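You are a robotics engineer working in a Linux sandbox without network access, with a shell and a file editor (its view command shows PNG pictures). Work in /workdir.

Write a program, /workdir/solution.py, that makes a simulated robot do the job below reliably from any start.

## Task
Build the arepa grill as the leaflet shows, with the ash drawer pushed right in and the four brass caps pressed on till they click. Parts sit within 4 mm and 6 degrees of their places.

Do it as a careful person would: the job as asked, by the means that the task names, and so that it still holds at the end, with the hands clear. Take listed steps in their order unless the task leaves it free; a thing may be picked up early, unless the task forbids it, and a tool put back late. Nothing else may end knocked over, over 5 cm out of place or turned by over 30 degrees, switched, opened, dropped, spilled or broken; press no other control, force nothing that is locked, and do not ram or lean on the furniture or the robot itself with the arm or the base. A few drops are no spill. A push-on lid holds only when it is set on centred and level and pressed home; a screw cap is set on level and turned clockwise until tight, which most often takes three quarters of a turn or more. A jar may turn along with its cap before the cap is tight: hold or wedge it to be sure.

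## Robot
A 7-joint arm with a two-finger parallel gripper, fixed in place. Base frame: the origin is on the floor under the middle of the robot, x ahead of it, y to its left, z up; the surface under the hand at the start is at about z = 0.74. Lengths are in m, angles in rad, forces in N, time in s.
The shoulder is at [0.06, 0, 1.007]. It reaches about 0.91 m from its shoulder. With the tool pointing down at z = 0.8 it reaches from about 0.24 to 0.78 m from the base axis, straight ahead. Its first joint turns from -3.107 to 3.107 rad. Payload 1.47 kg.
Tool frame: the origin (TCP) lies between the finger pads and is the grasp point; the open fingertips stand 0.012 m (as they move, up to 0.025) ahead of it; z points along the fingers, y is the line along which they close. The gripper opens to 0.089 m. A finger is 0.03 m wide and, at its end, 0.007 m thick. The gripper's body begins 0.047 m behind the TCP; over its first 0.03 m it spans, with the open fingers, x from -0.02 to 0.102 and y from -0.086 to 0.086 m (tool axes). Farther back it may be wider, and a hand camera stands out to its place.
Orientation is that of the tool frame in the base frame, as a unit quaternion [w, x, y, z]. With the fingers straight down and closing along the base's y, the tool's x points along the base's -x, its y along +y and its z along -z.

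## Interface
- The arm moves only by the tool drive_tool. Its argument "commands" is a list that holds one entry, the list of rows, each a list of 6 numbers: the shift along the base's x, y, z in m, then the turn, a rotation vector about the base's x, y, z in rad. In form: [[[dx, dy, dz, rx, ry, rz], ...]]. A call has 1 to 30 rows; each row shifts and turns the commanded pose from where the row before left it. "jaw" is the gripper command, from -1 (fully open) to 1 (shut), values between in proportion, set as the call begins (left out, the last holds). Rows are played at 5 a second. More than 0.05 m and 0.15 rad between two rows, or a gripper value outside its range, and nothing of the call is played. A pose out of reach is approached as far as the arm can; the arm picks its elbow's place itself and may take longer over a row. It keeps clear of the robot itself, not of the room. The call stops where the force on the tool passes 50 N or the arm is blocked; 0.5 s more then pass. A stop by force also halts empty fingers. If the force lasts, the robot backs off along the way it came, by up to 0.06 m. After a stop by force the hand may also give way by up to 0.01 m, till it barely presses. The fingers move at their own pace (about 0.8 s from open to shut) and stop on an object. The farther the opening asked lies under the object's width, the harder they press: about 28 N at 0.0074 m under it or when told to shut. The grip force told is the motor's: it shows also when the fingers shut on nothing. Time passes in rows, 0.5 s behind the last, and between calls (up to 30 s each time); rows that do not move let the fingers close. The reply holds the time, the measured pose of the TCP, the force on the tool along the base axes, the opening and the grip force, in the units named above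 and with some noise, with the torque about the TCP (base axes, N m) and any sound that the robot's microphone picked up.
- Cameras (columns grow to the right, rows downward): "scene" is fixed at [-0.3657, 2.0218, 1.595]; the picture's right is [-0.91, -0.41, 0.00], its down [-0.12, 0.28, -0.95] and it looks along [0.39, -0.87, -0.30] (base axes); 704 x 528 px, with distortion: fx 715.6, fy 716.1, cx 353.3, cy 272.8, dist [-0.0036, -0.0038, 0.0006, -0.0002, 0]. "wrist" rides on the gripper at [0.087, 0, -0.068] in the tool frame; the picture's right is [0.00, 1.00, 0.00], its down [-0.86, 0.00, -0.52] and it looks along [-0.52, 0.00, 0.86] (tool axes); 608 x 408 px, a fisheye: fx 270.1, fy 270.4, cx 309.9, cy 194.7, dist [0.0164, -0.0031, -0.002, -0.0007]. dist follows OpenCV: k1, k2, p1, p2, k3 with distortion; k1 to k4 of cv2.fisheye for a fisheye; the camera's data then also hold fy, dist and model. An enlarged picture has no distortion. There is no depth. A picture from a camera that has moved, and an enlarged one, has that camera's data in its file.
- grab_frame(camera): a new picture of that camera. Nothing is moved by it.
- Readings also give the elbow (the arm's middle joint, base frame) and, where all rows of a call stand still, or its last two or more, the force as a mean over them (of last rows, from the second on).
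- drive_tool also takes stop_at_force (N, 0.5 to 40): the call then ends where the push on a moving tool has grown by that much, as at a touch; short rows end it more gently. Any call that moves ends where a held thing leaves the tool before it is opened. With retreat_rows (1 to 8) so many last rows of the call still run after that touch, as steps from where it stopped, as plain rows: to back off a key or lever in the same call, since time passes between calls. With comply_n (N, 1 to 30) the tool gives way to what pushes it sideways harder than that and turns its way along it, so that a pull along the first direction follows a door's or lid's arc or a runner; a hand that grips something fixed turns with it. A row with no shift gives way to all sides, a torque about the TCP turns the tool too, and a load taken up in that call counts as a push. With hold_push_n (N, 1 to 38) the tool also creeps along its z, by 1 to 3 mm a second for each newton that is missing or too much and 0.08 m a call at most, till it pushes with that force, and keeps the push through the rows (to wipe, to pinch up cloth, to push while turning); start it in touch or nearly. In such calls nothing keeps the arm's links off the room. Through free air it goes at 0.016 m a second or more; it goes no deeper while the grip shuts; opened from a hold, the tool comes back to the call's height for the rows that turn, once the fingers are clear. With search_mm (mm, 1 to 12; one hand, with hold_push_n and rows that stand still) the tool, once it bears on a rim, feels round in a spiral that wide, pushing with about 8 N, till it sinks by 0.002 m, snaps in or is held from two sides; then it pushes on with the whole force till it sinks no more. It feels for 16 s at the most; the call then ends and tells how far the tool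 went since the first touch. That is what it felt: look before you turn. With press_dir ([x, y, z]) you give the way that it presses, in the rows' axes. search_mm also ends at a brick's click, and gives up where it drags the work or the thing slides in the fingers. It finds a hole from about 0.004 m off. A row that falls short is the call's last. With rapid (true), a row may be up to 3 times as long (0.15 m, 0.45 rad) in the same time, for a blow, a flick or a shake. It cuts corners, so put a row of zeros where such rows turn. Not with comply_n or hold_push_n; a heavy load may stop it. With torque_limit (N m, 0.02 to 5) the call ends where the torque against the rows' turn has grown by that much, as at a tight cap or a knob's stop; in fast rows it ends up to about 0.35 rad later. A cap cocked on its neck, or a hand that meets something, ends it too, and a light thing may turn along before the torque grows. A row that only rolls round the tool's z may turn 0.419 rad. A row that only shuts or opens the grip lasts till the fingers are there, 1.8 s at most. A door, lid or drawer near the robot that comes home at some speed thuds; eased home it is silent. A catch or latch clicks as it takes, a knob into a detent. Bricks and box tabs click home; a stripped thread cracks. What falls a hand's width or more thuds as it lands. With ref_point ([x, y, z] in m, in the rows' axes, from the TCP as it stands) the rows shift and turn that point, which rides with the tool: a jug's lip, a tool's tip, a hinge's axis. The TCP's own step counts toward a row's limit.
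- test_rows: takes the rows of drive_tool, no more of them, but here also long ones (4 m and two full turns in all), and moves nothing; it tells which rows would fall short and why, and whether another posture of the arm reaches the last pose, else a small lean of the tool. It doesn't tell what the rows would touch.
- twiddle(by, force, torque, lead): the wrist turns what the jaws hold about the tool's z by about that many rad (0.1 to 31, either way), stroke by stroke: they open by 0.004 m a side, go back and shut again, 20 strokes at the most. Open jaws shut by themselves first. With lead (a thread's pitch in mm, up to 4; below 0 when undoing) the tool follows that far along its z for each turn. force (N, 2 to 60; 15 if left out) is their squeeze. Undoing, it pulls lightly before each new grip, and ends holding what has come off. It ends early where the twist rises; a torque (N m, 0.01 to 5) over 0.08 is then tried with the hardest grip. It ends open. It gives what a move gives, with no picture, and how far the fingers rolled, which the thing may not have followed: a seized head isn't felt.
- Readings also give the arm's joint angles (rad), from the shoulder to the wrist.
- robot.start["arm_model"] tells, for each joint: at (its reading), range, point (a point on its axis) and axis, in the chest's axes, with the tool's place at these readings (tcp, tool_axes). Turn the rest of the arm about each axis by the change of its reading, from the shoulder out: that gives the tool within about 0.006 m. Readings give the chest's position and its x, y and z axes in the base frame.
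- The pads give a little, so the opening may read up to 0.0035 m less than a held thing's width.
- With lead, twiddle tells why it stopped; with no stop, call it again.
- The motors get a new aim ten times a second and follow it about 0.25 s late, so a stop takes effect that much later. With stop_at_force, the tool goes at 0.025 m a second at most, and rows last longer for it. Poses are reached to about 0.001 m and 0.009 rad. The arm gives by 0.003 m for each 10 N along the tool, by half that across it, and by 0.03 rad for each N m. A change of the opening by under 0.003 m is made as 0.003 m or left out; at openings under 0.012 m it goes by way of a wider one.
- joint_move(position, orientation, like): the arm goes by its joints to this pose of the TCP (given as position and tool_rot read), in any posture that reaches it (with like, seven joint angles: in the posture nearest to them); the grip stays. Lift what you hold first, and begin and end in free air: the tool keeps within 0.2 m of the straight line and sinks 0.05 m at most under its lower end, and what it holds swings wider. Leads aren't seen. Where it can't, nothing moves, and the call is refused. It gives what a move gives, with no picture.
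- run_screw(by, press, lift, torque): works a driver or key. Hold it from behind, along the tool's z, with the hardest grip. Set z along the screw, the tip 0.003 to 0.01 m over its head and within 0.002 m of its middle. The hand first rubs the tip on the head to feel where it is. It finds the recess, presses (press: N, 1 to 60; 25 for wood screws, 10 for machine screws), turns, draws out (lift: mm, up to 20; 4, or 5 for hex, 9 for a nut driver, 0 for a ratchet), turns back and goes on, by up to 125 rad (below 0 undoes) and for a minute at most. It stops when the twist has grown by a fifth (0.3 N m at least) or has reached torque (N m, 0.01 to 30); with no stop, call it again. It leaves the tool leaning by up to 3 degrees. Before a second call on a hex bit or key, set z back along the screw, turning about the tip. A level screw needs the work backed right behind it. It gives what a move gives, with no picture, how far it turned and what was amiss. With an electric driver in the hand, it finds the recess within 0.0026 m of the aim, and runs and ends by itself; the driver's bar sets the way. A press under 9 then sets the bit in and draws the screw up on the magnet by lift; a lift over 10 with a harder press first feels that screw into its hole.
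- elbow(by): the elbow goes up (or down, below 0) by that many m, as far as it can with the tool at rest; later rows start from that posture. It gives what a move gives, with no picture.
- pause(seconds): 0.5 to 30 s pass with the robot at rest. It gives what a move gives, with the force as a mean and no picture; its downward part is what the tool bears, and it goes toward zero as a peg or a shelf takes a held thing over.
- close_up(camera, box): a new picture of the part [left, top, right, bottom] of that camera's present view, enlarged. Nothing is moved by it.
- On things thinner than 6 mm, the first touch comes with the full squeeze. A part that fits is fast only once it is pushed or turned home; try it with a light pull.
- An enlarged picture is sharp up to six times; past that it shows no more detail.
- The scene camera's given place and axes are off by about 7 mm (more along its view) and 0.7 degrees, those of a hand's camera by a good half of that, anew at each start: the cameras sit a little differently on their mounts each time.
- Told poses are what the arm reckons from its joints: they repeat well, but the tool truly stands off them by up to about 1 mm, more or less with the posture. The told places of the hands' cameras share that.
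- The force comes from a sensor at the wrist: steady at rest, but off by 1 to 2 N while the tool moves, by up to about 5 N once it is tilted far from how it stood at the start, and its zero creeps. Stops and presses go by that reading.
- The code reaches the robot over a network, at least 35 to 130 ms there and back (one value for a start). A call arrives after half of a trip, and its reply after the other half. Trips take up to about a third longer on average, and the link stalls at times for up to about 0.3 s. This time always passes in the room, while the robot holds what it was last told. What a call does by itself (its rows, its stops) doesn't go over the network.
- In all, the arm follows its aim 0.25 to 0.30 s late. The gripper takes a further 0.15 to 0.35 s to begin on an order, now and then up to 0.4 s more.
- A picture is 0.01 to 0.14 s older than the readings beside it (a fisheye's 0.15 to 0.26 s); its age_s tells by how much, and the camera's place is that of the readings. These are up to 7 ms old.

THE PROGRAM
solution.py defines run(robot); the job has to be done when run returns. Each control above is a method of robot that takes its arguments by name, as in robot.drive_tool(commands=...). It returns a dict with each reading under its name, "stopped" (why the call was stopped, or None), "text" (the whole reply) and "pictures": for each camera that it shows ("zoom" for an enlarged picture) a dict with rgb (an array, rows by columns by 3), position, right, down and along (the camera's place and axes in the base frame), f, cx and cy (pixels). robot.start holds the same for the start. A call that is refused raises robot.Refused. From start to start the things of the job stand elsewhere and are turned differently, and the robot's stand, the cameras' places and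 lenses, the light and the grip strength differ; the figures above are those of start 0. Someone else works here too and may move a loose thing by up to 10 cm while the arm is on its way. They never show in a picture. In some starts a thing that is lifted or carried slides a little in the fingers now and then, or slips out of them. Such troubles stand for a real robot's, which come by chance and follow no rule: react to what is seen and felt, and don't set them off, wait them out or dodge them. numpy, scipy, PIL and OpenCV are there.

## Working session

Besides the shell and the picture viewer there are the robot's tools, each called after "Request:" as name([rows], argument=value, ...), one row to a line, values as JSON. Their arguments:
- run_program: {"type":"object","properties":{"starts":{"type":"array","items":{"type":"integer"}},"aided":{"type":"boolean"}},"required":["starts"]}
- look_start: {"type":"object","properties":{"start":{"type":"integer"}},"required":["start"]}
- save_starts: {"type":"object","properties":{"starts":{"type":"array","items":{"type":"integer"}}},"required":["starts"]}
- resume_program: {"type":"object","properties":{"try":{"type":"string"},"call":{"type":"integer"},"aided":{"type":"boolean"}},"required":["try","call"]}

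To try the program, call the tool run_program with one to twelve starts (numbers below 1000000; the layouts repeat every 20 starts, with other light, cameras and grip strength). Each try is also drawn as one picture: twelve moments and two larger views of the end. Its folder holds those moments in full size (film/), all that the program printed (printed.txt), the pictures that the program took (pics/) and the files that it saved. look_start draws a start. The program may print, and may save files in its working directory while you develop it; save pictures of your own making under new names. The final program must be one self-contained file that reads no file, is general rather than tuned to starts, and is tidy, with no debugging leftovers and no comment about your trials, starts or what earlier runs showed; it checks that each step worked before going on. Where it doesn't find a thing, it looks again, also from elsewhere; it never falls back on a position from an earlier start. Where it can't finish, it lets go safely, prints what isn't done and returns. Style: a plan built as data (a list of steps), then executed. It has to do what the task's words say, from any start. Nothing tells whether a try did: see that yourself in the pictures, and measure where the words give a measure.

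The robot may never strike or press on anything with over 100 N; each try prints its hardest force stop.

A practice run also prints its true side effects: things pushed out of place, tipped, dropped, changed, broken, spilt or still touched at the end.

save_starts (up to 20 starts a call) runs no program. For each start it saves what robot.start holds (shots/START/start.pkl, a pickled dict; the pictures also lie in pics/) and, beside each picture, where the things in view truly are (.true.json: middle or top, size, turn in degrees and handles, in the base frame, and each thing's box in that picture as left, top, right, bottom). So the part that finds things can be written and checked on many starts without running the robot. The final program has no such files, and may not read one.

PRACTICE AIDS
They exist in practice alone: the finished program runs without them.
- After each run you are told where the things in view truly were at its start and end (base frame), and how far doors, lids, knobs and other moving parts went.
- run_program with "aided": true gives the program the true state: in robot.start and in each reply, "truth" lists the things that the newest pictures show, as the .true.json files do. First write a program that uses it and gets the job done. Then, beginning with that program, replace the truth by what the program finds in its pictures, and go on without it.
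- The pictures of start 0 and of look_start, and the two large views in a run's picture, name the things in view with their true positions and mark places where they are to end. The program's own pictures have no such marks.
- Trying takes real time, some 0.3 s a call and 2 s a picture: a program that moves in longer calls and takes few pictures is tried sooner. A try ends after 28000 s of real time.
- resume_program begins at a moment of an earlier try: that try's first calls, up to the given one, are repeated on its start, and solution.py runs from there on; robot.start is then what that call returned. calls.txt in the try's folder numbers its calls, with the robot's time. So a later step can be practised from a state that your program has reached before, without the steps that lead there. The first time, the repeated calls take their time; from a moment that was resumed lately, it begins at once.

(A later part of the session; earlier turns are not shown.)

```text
truly, at the end (base frame, m): grill base middle [0.568, -0.08, 0.757], turned -68.0 degrees; grooved corner post middle [0.544, -0.204, 0.815], turned -158.0 degrees; grooved corner post middle [0.464, -0.009, 0.815], turned -68.0 degrees; grooved corner post middle [0.674, -0.15, 0.816], turned -68.0 degrees; grooved corner post middle [0.593, 0.044, 0.815], turned -68.0 degrees; notched side panel middle [0.503, -0.106, 0.821], turned 112.0 degrees; ledged end panel middle [0.609, -0.177, 0.821], turned -157.0 degrees; notched side panel middle [0.633, -0.053, 0.821], turned 112.0 degrees; ledged end panel middle [0.529, 0.018, 0.821], turned -158.0 degrees; ash drawer middle [0.554, -0.086, 0.761], turned -68.0 degrees; charcoal grate middle [0.57, -0.081, 0.828], turned 113.0 degrees; grill bar middle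 [0.541, -0.01, 0.863], turned 112.0 degrees; grill bar middle [0.552, -0.038, 0.863], turned 113.0 degrees; grill bar middle [0.563, -0.066, 0.863], turned 112.0 degrees; grill bar middle [0.575, -0.093, 0.863], turned 113.0 degrees; grill bar middle [0.587, -0.121, 0.863], turned 112.0 degrees
                                                                                                                                                                                                                                                                                                                                                                                                                                                                                                                                                                                                                                                                                                                                                                                                                                                                                                                                                                                                                                                                                                                                                                                                                                                                                                                                                                                                                                                                                                                                                                                                                                                                                                                                                                                                                                                                                                                                                                                                                                                                                                                                                                                       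                                                                                                                                                                                                                                                                                                                                                                        END c539 t1058 cpu87 real2326 rss461

start 25: the program ran to its end; ended at 175 s after 90 calls; force stops 0; side effects: none; picture: runs/015_start25/film.png
truly, at the start (base frame, m): grill base middle [0.517, -0.074, 0.757], turned 179.0 degrees; grooved corner post middle [0.385, 0.29, 0.813], turned -90.0 degrees; grooved corner post middle [0.385, 0.236, 0.813], turned -90.0 degrees; grooved corner post middle [0.385, 0.182, 0.813], turned -90.0 degrees; grooved corner post middle [0.385, 0.128, 0.813], turned -90.0 degrees; notched side panel middle [0.639, 0.215, 0.797], turned -90.0 degrees; ledged end panel middle [0.534, 0.215, 0.797], turned -90.0 degrees; notched side panel middle [0.589, 0.215, 0.797], turned -90.0 degrees; ledged end panel middle [0.481, 0.215, 0.797], turned -90.0 degrees; ash drawer middle [0.745, -0.493, 0.749], turned 128.0 degrees; charcoal grate middle [0.59, -0.277, 0.762], turned -18.0 degrees; grill bar middle [0.349, -0.468, 0.765], turned 0.0 degrees; grill bar middle [0.377, -0.468, 0.765], turned 0.0 degrees; grill bar middle [0.403, -0.468, 0.765], turned 0.0 degrees; grill bar middle [0.431, -0.468, 0.765], turned 0.0 degrees; grill bar middle [0.459, -0.468, 0.765], turned 0.0 degrees
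truly, at the end (base frame, m): grill base middle [0.517, -0.074, 0.757], turned 179.0 degrees; grooved corner post middle [0.385, 0.29, 0.813], turned -90.0 degrees; grooved corner post middle [0.385, 0.236, 0.813], turned -90.0 degrees; grooved corner post middle [0.385, 0.182, 0.813], turned -90.0 degrees; grooved corner post middle [0.385, 0.128, 0.813], turned -90.0 degrees; notched side panel middle [0.639, 0.215, 0.797], turned -90.0 degrees; ledged end panel middle [0.534, 0.215, 0.797], turned -90.0 degrees; notched side panel middle [0.589, 0.215, 0.797], turned -90.0 degrees; ledged end panel middle [0.481, 0.215, 0.797], turned -90.0 degrees; ash drawer middle [0.745, -0.493, 0.749], turned 128.0 degrees; charcoal grate middle [0.61, -0.31, 0.762], turned 12.0 degrees; grill bar middle [0.349, -0.468, 0.765], turned 0.0 degrees; grill bar middle [0.377, -0.468, 0.765], turned 0.0 degrees; grill bar middle [0.403, -0.468, 0.765], turned 0.0 degrees; grill bar middle [0.431, -0.468, 0.765], turned 0.0 degrees; grill bar middle [0.459, -0.468, 0.765], turned 0.0 degrees
                                                                                                                                                                                                                                                                                                                                                                                                                                                                                                                                                                                                                                                                                                                                                                                                                                                                                                                                                                                                                                                                                                                                                                                                                                                                                                                                                     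                                                                                                                                                                                                                                                                                                                                                                                                                                                                                                                                                                                                                                                                                                                                                                                                                                                                                                                                                                                                                                                                                                                                                                                                             END c90 t175 cpu20 real333 rss283

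start 27: the program ran to its end; ended at 976 s after 514 calls; force stops 0; side effects: none; picture: runs/015_start27/film.png
truly, at the start (base frame, m): grill base middle [0.612, -0.113, 0.757], turned -137.0 degrees; grooved corner post middle [0.435, 0.24, 0.813], turned -90.0 degrees; grooved corner post middle [0.435, 0.186, 0.813], turned -90.0 degrees; grooved corner post middle [0.435, 0.132, 0.813], turned -90.0 degrees; grooved corner post middle [0.435, 0.078, 0.813], turned -90.0 degrees; notched side panel middle [0.689, 0.165, 0.797], turned -90.0 degrees; ledged end panel middle [0.584, 0.165, 0.797], turned -90.0 degrees; notched side panel middle [0.639, 0.165, 0.797], turned -90.0 degrees; ledged end panel middle [0.531, 0.165, 0.797], turned -90.0 degrees; ash drawer middle [0.68, -0.571, 0.749], turned -91.0 degrees; charcoal grate middle [0.599, -0.343, 0.762], turned 1.0 degrees; grill bar middle [0.399, -0.518, 0.765], turned 0.0 degrees; grill bar middle [0.427, -0.518, 0.765], turned 0.0 degrees; grill bar middle [0.453, -0.518, 0.765], turned 0.0 degrees; grill bar middle [0.481, -0.518, 0.765], turned 0.0 degrees; grill bar middle [0.509, -0.518, 0.765], turned 0.0 degrees
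truly, at the end (base frame, m): grill base middle [0.573, -0.114, 0.757], turned -84.0 degrees; grooved corner post middle [0.513, -0.226, 0.815], turned -84.0 degrees; grooved corner post middle [0.493, -0.017, 0.815], turned -85.0 degrees; grooved corner post middle [0.654, -0.212, 0.816], turned -84.0 degrees; grooved corner post middle [0.633, -0.003, 0.816], turned -84.0 degrees; notched side panel middle [0.503, -0.121, 0.821], turned 96.0 degrees; ledged end panel middle [0.584, -0.219, 0.821], turned -174.0 degrees; notched side panel middle [0.643, -0.107, 0.821], turned 96.0 degrees; ledged end panel middle [0.564, -0.01, 0.821], turned -174.0 degrees; ash drawer middle [0.557, -0.117, 0.761], turned -84.0 degrees; charcoal grate middle [0.574, -0.115, 0.828], turned 96.0 degrees; grill bar middle [0.567, -0.04, 0.863], turned 95.0 degrees; grill bar middle [0.57, -0.069, 0.863], turned 95.0 degrees; grill bar middle [0.573, -0.1, 0.863], turned 96.0 degrees; grill bar middle [0.576, -0.129, 0.863], turned 95.0 degrees; grill bar middle [0.579, -0.159, 0.863], turned 95.0 degrees
                                                                                                                                                                                                                                                                                                                                                                                                                                                                                                                                                                                                                                                                                                                                                                                                                                                                                                                                                                                                                                                                                                                                                                                                                                                                                                                                          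                                                                                                                                                                                                                                                                                                                                                                                                                                                                                                                                                                                                                                                                                                                                                                                                                                                                                                                                                                                                                                                                                                                                                                                                                      END c514 t976 cpu76 real2089 rss482

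start 29: the program ran to its end; ended at 466 s after 251 calls; force stops 0; side effects: none; picture: runs/015_start29/film.png
truly, at the start (base frame, m): grill base middle [0.641, 0.012, 0.757], turned 14.0 degrees; grooved corner post middle [0.485, 0.39, 0.813], turned -90.0 degrees; grooved corner post middle [0.485, 0.336, 0.813], turned -90.0 degrees; grooved corner post middle [0.485, 0.282, 0.813], turned -90.0 degrees; grooved corner post middle [0.485, 0.228, 0.813], turned -90.0 degrees; notched side panel middle [0.739, 0.315, 0.797], turned -90.0 degrees; ledged end panel middle [0.634, 0.315, 0.797], turned -90.0 degrees; notched side panel middle [0.689, 0.315, 0.797], turned -90.0 degrees; ledged end panel middle [0.581, 0.315, 0.797], turned -90.0 degrees; ash drawer middle [0.803, -0.429, 0.749], turned 119.0 degrees; charcoal grate middle [0.672, -0.207, 0.762], turned 1.0 degrees; grill bar middle [0.449, -0.368, 0.765], turned 0.0 degrees; grill bar middle [0.477, -0.368, 0.765], turned 0.0 degrees; grill bar middle [0.503, -0.368, 0.765], turned 0.0 degrees; grill bar middle [0.531, -0.368, 0.765], turned 0.0 degrees; grill bar middle [0.559, -0.368, 0.765], turned 0.0 degrees
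truly, at the end (base frame, m): grill base middle [0.585, 0.017, 0.757], turned -109.0 degrees; grooved corner post middle [0.484, -0.059, 0.815], turned -108.0 degrees; grooved corner post middle [0.553, 0.14, 0.815], turned -109.0 degrees; grooved corner post middle [0.617, -0.105, 0.815], turned -109.0 degrees; grooved corner post middle [0.685, 0.093, 0.815], turned -111.0 degrees; notched side panel middle [0.519, 0.041, 0.821], turned -109.0 degrees; ledged end panel middle [0.551, -0.082, 0.821], turned 161.0 degrees; notched side panel middle [0.651, -0.006, 0.821], turned -109.0 degrees; ledged end panel middle [0.619, 0.117, 0.821], turned 161.0 degrees; ash drawer middle [0.746, -0.456, 0.749], turned 130.0 degrees; charcoal grate middle [0.672, -0.207, 0.762], turned 1.0 degrees; grill bar middle [0.449, -0.368, 0.765], turned 0.0 degrees; grill bar middle [0.477, -0.368, 0.765], turned 0.0 degrees; grill bar middle [0.503, -0.368, 0.765], turned 0.0 degrees; grill bar middle [0.531, -0.368, 0.765], turned 0.0 degrees; grill bar middle [0.559, -0.368, 0.765], turned 0.0 degrees
                                                                                                                                                                                                                                                                                                                                                                                                                                                                                                                                                                                                                                                                                                                                                                                                                                                                                                                                                                                                                                                                                                                                                                                                                                                                                                                                          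                                                                                                                                                                                                                                                                                                                                                                                                                                                                                                                                                                                                                                                                                                                                                                                                                                                                                                                                                                                                                                                                                                                                                                                                                       END c251 t466 cpu32 real991 rss280

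start 32: the program ran to its end; ended at 864 s after 437 calls; force stops 0; side effects: none; picture: runs/015_start32/film.png
truly, at the start (base frame, m): grill base middle [0.531, -0.077, 0.757], turned -135.0 degrees; grooved corner post middle [0.385, 0.29, 0.813], turned -90.0 degrees; grooved corner post middle [0.385, 0.236, 0.813], turned -90.0 degrees; grooved corner post middle [0.385, 0.182, 0.813], turned -90.0 degrees; grooved corner post middle [0.385, 0.128, 0.813], turned -90.0 degrees; notched side panel middle [0.639, 0.215, 0.797], turned -90.0 degrees; ledged end panel middle [0.534, 0.215, 0.797], turned -90.0 degrees; notched side panel middle [0.589, 0.215, 0.797], turned -90.0 degrees; ledged end panel middle [0.481, 0.215, 0.797], turned -90.0 degrees; ash drawer middle [0.674, -0.531, 0.749], turned 55.0 degrees; charcoal grate middle [0.565, -0.315, 0.762], turned 0.0 degrees; grill bar middle [0.349, -0.468, 0.765], turned 0.0 degrees; grill bar middle [0.377, -0.468, 0.765], turned 0.0 degrees; grill bar middle [0.403, -0.468, 0.765], turned 0.0 degrees; grill bar middle [0.431, -0.468, 0.765], turned 0.0 degrees; grill bar middle [0.459, -0.468, 0.765], turned 0.0 degrees
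truly, at the end (base frame, m): grill base middle [0.582, -0.09, 0.757], turned -78.0 degrees; grooved corner post middle [0.535, -0.207, 0.815], turned -78.0 degrees; grooved corner post middle [0.491, -0.001, 0.815], turned -78.0 degrees; grooved corner post middle [0.672, -0.178, 0.816], turned -78.0 degrees; grooved corner post middle [0.629, 0.028, 0.815], turned -78.0 degrees; notched side panel middle [0.513, -0.104, 0.821], turned 102.0 degrees; ledged end panel middle [0.604, -0.192, 0.821], turned -168.0 degrees; notched side panel middle [0.65, -0.074, 0.821], turned 102.0 degrees; ledged end panel middle [0.561, 0.014, 0.821], turned -168.0 degrees; ash drawer middle [0.566, -0.093, 0.761], turned -78.0 degrees; charcoal grate middle [0.582, -0.09, 0.828], turned 102.0 degrees; grill bar middle [0.566, -0.016, 0.863], turned 102.0 degrees; grill bar middle [0.573, -0.045, 0.863], turned 102.0 degrees; grill bar middle [0.579, -0.075, 0.863], turned 102.0 degrees; grill bar middle [0.585, -0.104, 0.863], turned 103.0 degrees; grill bar middle [0.592, -0.133, 0.863], turned 102.0 degrees
                                                                                                                                                                                                                                                                                                                                                                                                                                                                                                                                                                                                                                                                                                                                                                                                                                                                                                                                                                                                                                                                                                                                                                                                                                                                                                                                  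                                                                                                                                                                                                                                                                                                                                                                                                                                                                                                                                                                                                                                                                                                                                                                                                                                                                                                                                                                                                                                                                                                                                                                                                                              END c437 t864 cpu76 real1911 rss462

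start 33: the program ran to its end; ended at 795 s after 411 calls; force stops 0; side effects: ag drawer is still touched; picture: runs/015_start33/film.png
truly, at the start (base frame, m): grill base middle [0.66, -0.035, 0.757], turned 167.0 degrees; grooved corner post middle [0.535, 0.34, 0.813], turned -90.0 degrees; grooved corner post middle [0.535, 0.286, 0.813], turned -90.0 degrees; grooved corner post middle [0.535, 0.232, 0.813], turned -90.0 degrees; grooved corner post middle [0.535, 0.178, 0.813], turned -90.0 degrees; notched side panel middle [0.789, 0.265, 0.797], turned -90.0 degrees; ledged end panel middle [0.684, 0.265, 0.797], turned -90.0 degrees; notched side panel middle [0.739, 0.265, 0.797], turned -90.0 degrees; ledged end panel middle [0.631, 0.265, 0.797], turned -90.0 degrees; ash drawer middle [0.777, -0.49, 0.749], turned 123.0 degrees; charcoal grate middle [0.727, -0.242, 0.762], turned -1.0 degrees; grill bar middle [0.499, -0.418, 0.765], turned 0.0 degrees; grill bar middle [0.527, -0.418, 0.765], turned 0.0 degrees; grill bar middle [0.553, -0.418, 0.765], turned 0.0 degrees; grill bar middle [0.581, -0.418, 0.765], turned 0.0 degrees; grill bar middle [0.609, -0.418, 0.765], turned 0.0 degrees
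truly, at the end (base frame, m): grill base middle [0.581, -0.029, 0.757], turned -73.0 degrees; grooved corner post middle [0.545, -0.15, 0.815], turned -73.0 degrees; grooved corner post middle [0.483, 0.05, 0.815], turned -73.0 degrees; grooved corner post middle [0.679, -0.109, 0.815], turned -73.0 degrees; grooved corner post middle [0.617, 0.091, 0.815], turned -73.0 degrees; notched side panel middle [0.513, -0.05, 0.821], turned -73.0 degrees; ledged end panel middle [0.612, -0.13, 0.821], turned -163.0 degrees; notched side panel middle [0.648, -0.009, 0.821], turned 107.0 degrees; ledged end panel middle [0.551, 0.071, 0.821], turned -163.0 degrees; ash drawer middle [0.409, -0.085, 0.831], turned -73.0 degrees; charcoal grate middle [0.71, -0.27, 0.762], turned -1.0 degrees; grill bar middle [0.499, -0.418, 0.765], turned 0.0 degrees; grill bar middle [0.527, -0.418, 0.765], turned 0.0 degrees; grill bar middle [0.553, -0.418, 0.765], turned 0.0 degrees; grill bar middle [0.581, -0.418, 0.765], turned 0.0 degrees; grill bar middle [0.609, -0.418, 0.765], turned 0.0 degrees
                                                                                                                                                                                                                                                                                                                                                                                                                                                                                                                                                                                                                                                                                                                                                                                                                                                                                                                                                                                                                                                                                                                                                                                                                                                                                                                                                 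                                                                                                                                                                                                                                                                                                                                                                                                                                                                                                                                                                                                                                                                                                                                                                                                                                                                                                                                                                                                                                                                                                                                                                                                               END c411 t795 cpu60 real1540 rss264

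start 34: the program ran to its end; ended at 144 s after 75 calls; force stops 0; side effects: none; picture: runs/015_start34/film.png
truly, at the start (base frame, m): grill base middle [0.53, -0.059, 0.757], turned -89.0 degrees; grooved corner post middle [0.385, 0.29, 0.813], turned -90.0 degrees; grooved corner post middle [0.385, 0.236, 0.813], turned -90.0 degrees; grooved corner post middle [0.385, 0.182, 0.813], turned -90.0 degrees; grooved corner post middle [0.385, 0.128, 0.813], turned -90.0 degrees; notched side panel middle [0.639, 0.215, 0.797], turned -90.0 degrees; ledged end panel middle [0.534, 0.215, 0.797], turned -90.0 degrees; notched side panel middle [0.589, 0.215, 0.797], turned -90.0 degrees; ledged end panel middle [0.481, 0.215, 0.797], turned -90.0 degrees; ash drawer middle [0.757, -0.491, 0.749], turned -21.0 degrees; charcoal grate middle [0.571, -0.301, 0.762], turned 7.0 degrees; grill bar middle [0.349, -0.468, 0.765], turned 0.0 degrees; grill bar middle [0.377, -0.468, 0.765], turned 0.0 degrees; grill bar middle [0.403, -0.468, 0.765], turned 0.0 degrees; grill bar middle [0.431, -0.468, 0.765], turned 0.0 degrees; grill bar middle [0.459, -0.468, 0.765], turned 0.0 degrees
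truly, at the end (base frame, m): grill base middle [0.53, -0.059, 0.757], turned -89.0 degrees; grooved corner post middle [0.385, 0.29, 0.813], turned -90.0 degrees; grooved corner post middle [0.385, 0.236, 0.813], turned -90.0 degrees; grooved corner post middle [0.385, 0.182, 0.813], turned -90.0 degrees; grooved corner post middle [0.385, 0.128, 0.813], turned -90.0 degrees; notched side panel middle [0.639, 0.215, 0.797], turned -90.0 degrees; ledged end panel middle [0.534, 0.215, 0.797], turned -90.0 degrees; notched side panel middle [0.589, 0.215, 0.797], turned -90.0 degrees; ledged end panel middle [0.481, 0.215, 0.797], turned -90.0 degrees; ash drawer middle [0.757, -0.491, 0.749], turned -21.0 degrees; charcoal grate middle [0.571, -0.301, 0.762], turned 7.0 degrees; grill bar middle [0.349, -0.468, 0.765], turned 0.0 degrees; grill bar middle [0.377, -0.468, 0.765], turned 0.0 degrees; grill bar middle [0.403, -0.468, 0.765], turned 0.0 degrees; grill bar middle [0.431, -0.468, 0.765], turned 0.0 degrees; grill bar middle [0.459, -0.468, 0.765], turned 0.0 degrees
                                                                                                                                                                                                                                                                                                                                                                                                                                                                                                                                                                                                                                                                                                                                                                                                                                                                                                                                                                                                                                                                                                                                                                                                                                                                                                                                                     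                                                                                                                                                                                                                                                                                                                                                                                                                                                                                                                                                                                                                                                                                                                                                                                                                                                                                                                                                                                                                                                                                                                                                                                                             END c75 t144 cpu18 real289 rss275

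start 35: the program ran to its end; ended at 950 s after 500 calls; force stops 0; side effects: none; picture: runs/015_start35/film.png
truly, at the start (base frame, m): grill base middle [0.688, 0.083, 0.757], turned -167.0 degrees; grooved corner post middle [0.535, 0.44, 0.813], turned -90.0 degrees; grooved corner post middle [0.535, 0.386, 0.813], turned -90.0 degrees; grooved corner post middle [0.535, 0.332, 0.813], turned -90.0 degrees; grooved corner post middle [0.535, 0.278, 0.813], turned -90.0 degrees; notched side panel middle [0.789, 0.365, 0.797], turned -90.0 degrees; ledged end panel middle [0.684, 0.365, 0.797], turned -90.0 degrees; notched side panel middle [0.739, 0.365, 0.797], turned -90.0 degrees; ledged end panel middle [0.631, 0.365, 0.797], turned -90.0 degrees; ash drawer middle [0.808, -0.439, 0.749], turned 167.0 degrees; charcoal grate middle [0.735, -0.137, 0.762], turned 14.0 degrees; grill bar middle [0.499, -0.318, 0.765], turned 0.0 degrees; grill bar middle [0.527, -0.318, 0.765], turned 0.0 degrees; grill bar middle [0.553, -0.318, 0.765], turned 0.0 degrees; grill bar middle [0.581, -0.318, 0.765], turned 0.0 degrees; grill bar middle [0.609, -0.318, 0.765], turned 0.0 degrees
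truly, at the end (base frame, m): grill base middle [0.593, 0.071, 0.757], turned -112.0 degrees; grooved corner post middle [0.49, 0.0, 0.815], turned -112.0 degrees; grooved corner post middle [0.567, 0.195, 0.816], turned -112.0 degrees; grooved corner post middle [0.62, -0.052, 0.816], turned -112.0 degrees; grooved corner post middle [0.697, 0.143, 0.815], turned -112.0 degrees; notched side panel middle [0.528, 0.098, 0.821], turned -111.0 degrees; ledged end panel middle [0.556, -0.026, 0.821], turned 158.0 degrees; notched side panel middle [0.659, 0.046, 0.821], turned -111.0 degrees; ledged end panel middle [0.633, 0.169, 0.821], turned 159.0 degrees; ash drawer middle [0.578, 0.077, 0.761], turned -112.0 degrees; charcoal grate middle [0.595, 0.072, 0.828], turned 69.0 degrees; grill bar middle [0.622, 0.141, 0.863], turned 68.0 degrees; grill bar middle [0.611, 0.113, 0.863], turned 68.0 degrees; grill bar middle [0.6, 0.086, 0.863], turned 68.0 degrees; grill bar middle [0.59, 0.058, 0.863], turned 69.0 degrees; grill bar middle [0.578, 0.03, 0.863], turned 68.0 degrees
                                                                                                                                                                                                                                                                                                                                                                                                                                                                                                                                                                                                                                                                                                                                                                                                                                                                                                                                                                                                                                                                                                                                                                                                                                                                                                                                                   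                                                                                                                                                                                                                                                                                                                                                                                                                                                                                                                                                                                                                                                                                                                                                                                                                                                                                                                                                                                                                                                                                                                                                                                                             END c500 t950 cpu72 real2084 rss449

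start 36: the program ran to its end; ended at 1197 s after 600 calls; force stops 0; side effects: none; picture: runs/015_start36/film.png
truly, at the start (base frame, m): grill base middle [0.519, 0.028, 0.757], turned 5.0 degrees; grooved corner post middle [0.385, 0.34, 0.813], turned -90.0 degrees; grooved corner post middle [0.385, 0.286, 0.813], turned -90.0 degrees; grooved corner post middle [0.385, 0.232, 0.813], turned -90.0 degrees; grooved corner post middle [0.385, 0.178, 0.813], turned -90.0 degrees; notched side panel middle [0.639, 0.265, 0.797], turned -90.0 degrees; ledged end panel middle [0.534, 0.265, 0.797], turned -90.0 degrees; notched side panel middle [0.589, 0.265, 0.797], turned -90.0 degrees; ledged end panel middle [0.481, 0.265, 0.797], turned -90.0 degrees; ash drawer middle [0.712, -0.455, 0.749], turned 82.0 degrees; charcoal grate middle [0.572, -0.181, 0.762], turned 22.0 degrees; grill bar middle [0.349, -0.418, 0.765], turned 0.0 degrees; grill bar middle [0.377, -0.418, 0.765], turned 0.0 degrees; grill bar middle [0.403, -0.418, 0.765], turned 0.0 degrees; grill bar middle [0.431, -0.418, 0.765], turned 0.0 degrees; grill bar middle [0.459, -0.418, 0.765], turned 0.0 degrees
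truly, at the end (base frame, m): grill base middle [0.467, -0.032, 0.757], turned -54.0 degrees; grooved corner post middle [0.471, -0.158, 0.816], turned 126.0 degrees; grooved corner post middle [0.349, 0.013, 0.816], turned -54.0 degrees; grooved corner post middle [0.585, -0.076, 0.815], turned -54.0 degrees; grooved corner post middle [0.463, 0.094, 0.816], turned -54.0 degrees; notched side panel middle [0.41, -0.073, 0.821], turned 126.0 degrees; ledged end panel middle [0.529, -0.117, 0.821], turned -144.0 degrees; notched side panel middle [0.525, 0.009, 0.821], turned 126.0 degrees; ledged end panel middle [0.407, 0.054, 0.821], turned -144.0 degrees; ash drawer middle [0.454, -0.041, 0.761], turned -54.0 degrees; charcoal grate middle [0.468, -0.032, 0.828], turned 126.0 degrees; grill bar middle [0.425, 0.03, 0.863], turned 125.0 degrees; grill bar middle [0.442, 0.005, 0.863], turned 125.0 degrees; grill bar middle [0.459, -0.019, 0.863], turned 125.0 degrees; grill bar middle [0.477, -0.044, 0.863], turned 125.0 degrees; grill bar middle [0.495, -0.068, 0.863], turned 126.0 degrees
                                                                                                                                                                                                                                                                                                                                                                                                                                                                                                                                                                                                                                                                                                                                                                                                                                                                                                                                                                                                                                                                                                                                                                                                                                                                                                                                     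                                                                                                                                                                                                                                                                                                                                                                                                                                                                                                                                                                                                                                                                                                                                                                                                                                                                                                                                                                                                                                                                                                                                                                                                                          END c600 t1196 cpu90 real2464 rss459

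start 38: the program ran to its end; ended at 961 s after 517 calls; force stops 0; side effects: none; picture: runs/015_start38/film.png
truly, at the start (base frame, m): grill base middle [0.704, -0.039, 0.757], turned 106.0 degrees; grooved corner post middle [0.535, 0.34, 0.813], turned -90.0 degrees; grooved corner post middle [0.535, 0.286, 0.813], turned -90.0 degrees; grooved corner post middle [0.535, 0.232, 0.813], turned -90.0 degrees; grooved corner post middle [0.535, 0.178, 0.813], turned -90.0 degrees; notched side panel middle [0.789, 0.265, 0.797], turned -90.0 degrees; ledged end panel middle [0.684, 0.265, 0.797], turned -90.0 degrees; notched side panel middle [0.739, 0.265, 0.797], turned -90.0 degrees; ledged end panel middle [0.631, 0.265, 0.797], turned -90.0 degrees; ash drawer middle [0.808, -0.428, 0.749], turned -97.0 degrees; charcoal grate middle [0.699, -0.258, 0.762], turned -1.0 degrees; grill bar middle [0.499, -0.418, 0.765], turned 0.0 degrees; grill bar middle [0.527, -0.418, 0.765], turned 0.0 degrees; grill bar middle [0.553, -0.418, 0.765], turned 0.0 degrees; grill bar middle [0.581, -0.418, 0.765], turned 0.0 degrees; grill bar middle [0.609, -0.418, 0.765], turned 0.0 degrees
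truly, at the end (base frame, m): grill base middle [0.592, -0.029, 0.757], turned -69.0 degrees; grooved corner post middle [0.564, -0.153, 0.816], turned -69.0 degrees; grooved corner post middle [0.489, 0.044, 0.815], turned -69.0 degrees; grooved corner post middle [0.695, -0.102, 0.815], turned -68.0 degrees; grooved corner post middle [0.62, 0.094, 0.815], turned -69.0 degrees; notched side panel middle [0.526, -0.055, 0.821], turned -69.0 degrees; ledged end panel middle [0.629, -0.128, 0.821], turned -159.0 degrees; notched side panel middle [0.658, -0.004, 0.821], turned 111.0 degrees; ledged end panel middle [0.554, 0.069, 0.821], turned -159.0 degrees; ash drawer middle [0.577, -0.034, 0.761], turned -69.0 degrees; charcoal grate middle [0.592, -0.03, 0.828], turned 111.0 degrees; grill bar middle [0.566, 0.04, 0.863], turned 111.0 degrees; grill bar middle [0.577, 0.012, 0.863], turned 111.0 degrees; grill bar middle [0.587, -0.016, 0.863], turned 111.0 degrees; grill bar middle [0.598, -0.043, 0.863], turned 111.0 degrees; grill bar middle [0.609, -0.071, 0.863], turned 111.0 degrees
                                                                                                                                                                                                                                                                                                                                                                                                                                                                                                                                                                                                                                                                                                                                                                                                                                                                                                                                                                                                                                                                                                                                                                                                                                                                                                                                     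                                                                                                                                                                                                                                                                                                                                                                                                                                                                                                                                                                                                                                                                                                                                                                                                                                                                                                                                                                                                                                                                                                                                                                                                                           END c517 t961 cpu82 real1993 rss350
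```

```bash
cd /workdir && ls && ls runs | tail -30 && wc -l src/*.py dev/*.py
```

```text
__pycache__
data
dev
mk.sh
mont.py
pics
runs
shots
show.py
solution.py
src
start0
012_start13
012_start2
012_start4
012_start8
013_start24
013_start28
014_start20
014_start21
014_start23
014_start25
014_start26
014_start27
014_start29
014_start30
014_start31
014_start33
014_start35
014_start38
015_start20
015_start21
015_start22
015_start25
015_start27
015_start29
015_start32
015_start33
015_start34
015_start35
015_start36
015_start38
   175 src/10_geom.py
   137 src/20_models.py
   221 src/30_vision.py
   151 src/35_bench.py
   157 src/40_arm.py
   304 src/45_scene.py
   488 src/50_job.py
    35 dev/b1.py
    22 dev/dr.py
    37 dev/e1.py
    38 dev/e2.py
    39 dev/e3.py
    11 dev/e4.py
    40 dev/e5.py
    44 dev/e6.py
    22 dev/e7.py
     7 dev/ed.py
    25 dev/h1.py
     9 dev/h2.py
     8 dev/j.py
    19 dev/m1.py
    18 dev/m2.py
    42 dev/m3.py
    29 dev/m4.py
    37 dev/mini.py
    20 dev/resume.py
     8 dev/s.py
    96 dev/spy.py
    25 dev/t1.py
    25 dev/t2.py
    23 dev/t3.py
    25 dev/t4.py
    23 dev/t5.py
    76 dev/tools.py
    11 dev/tx.py
    16 dev/v.py
  2463 total
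```

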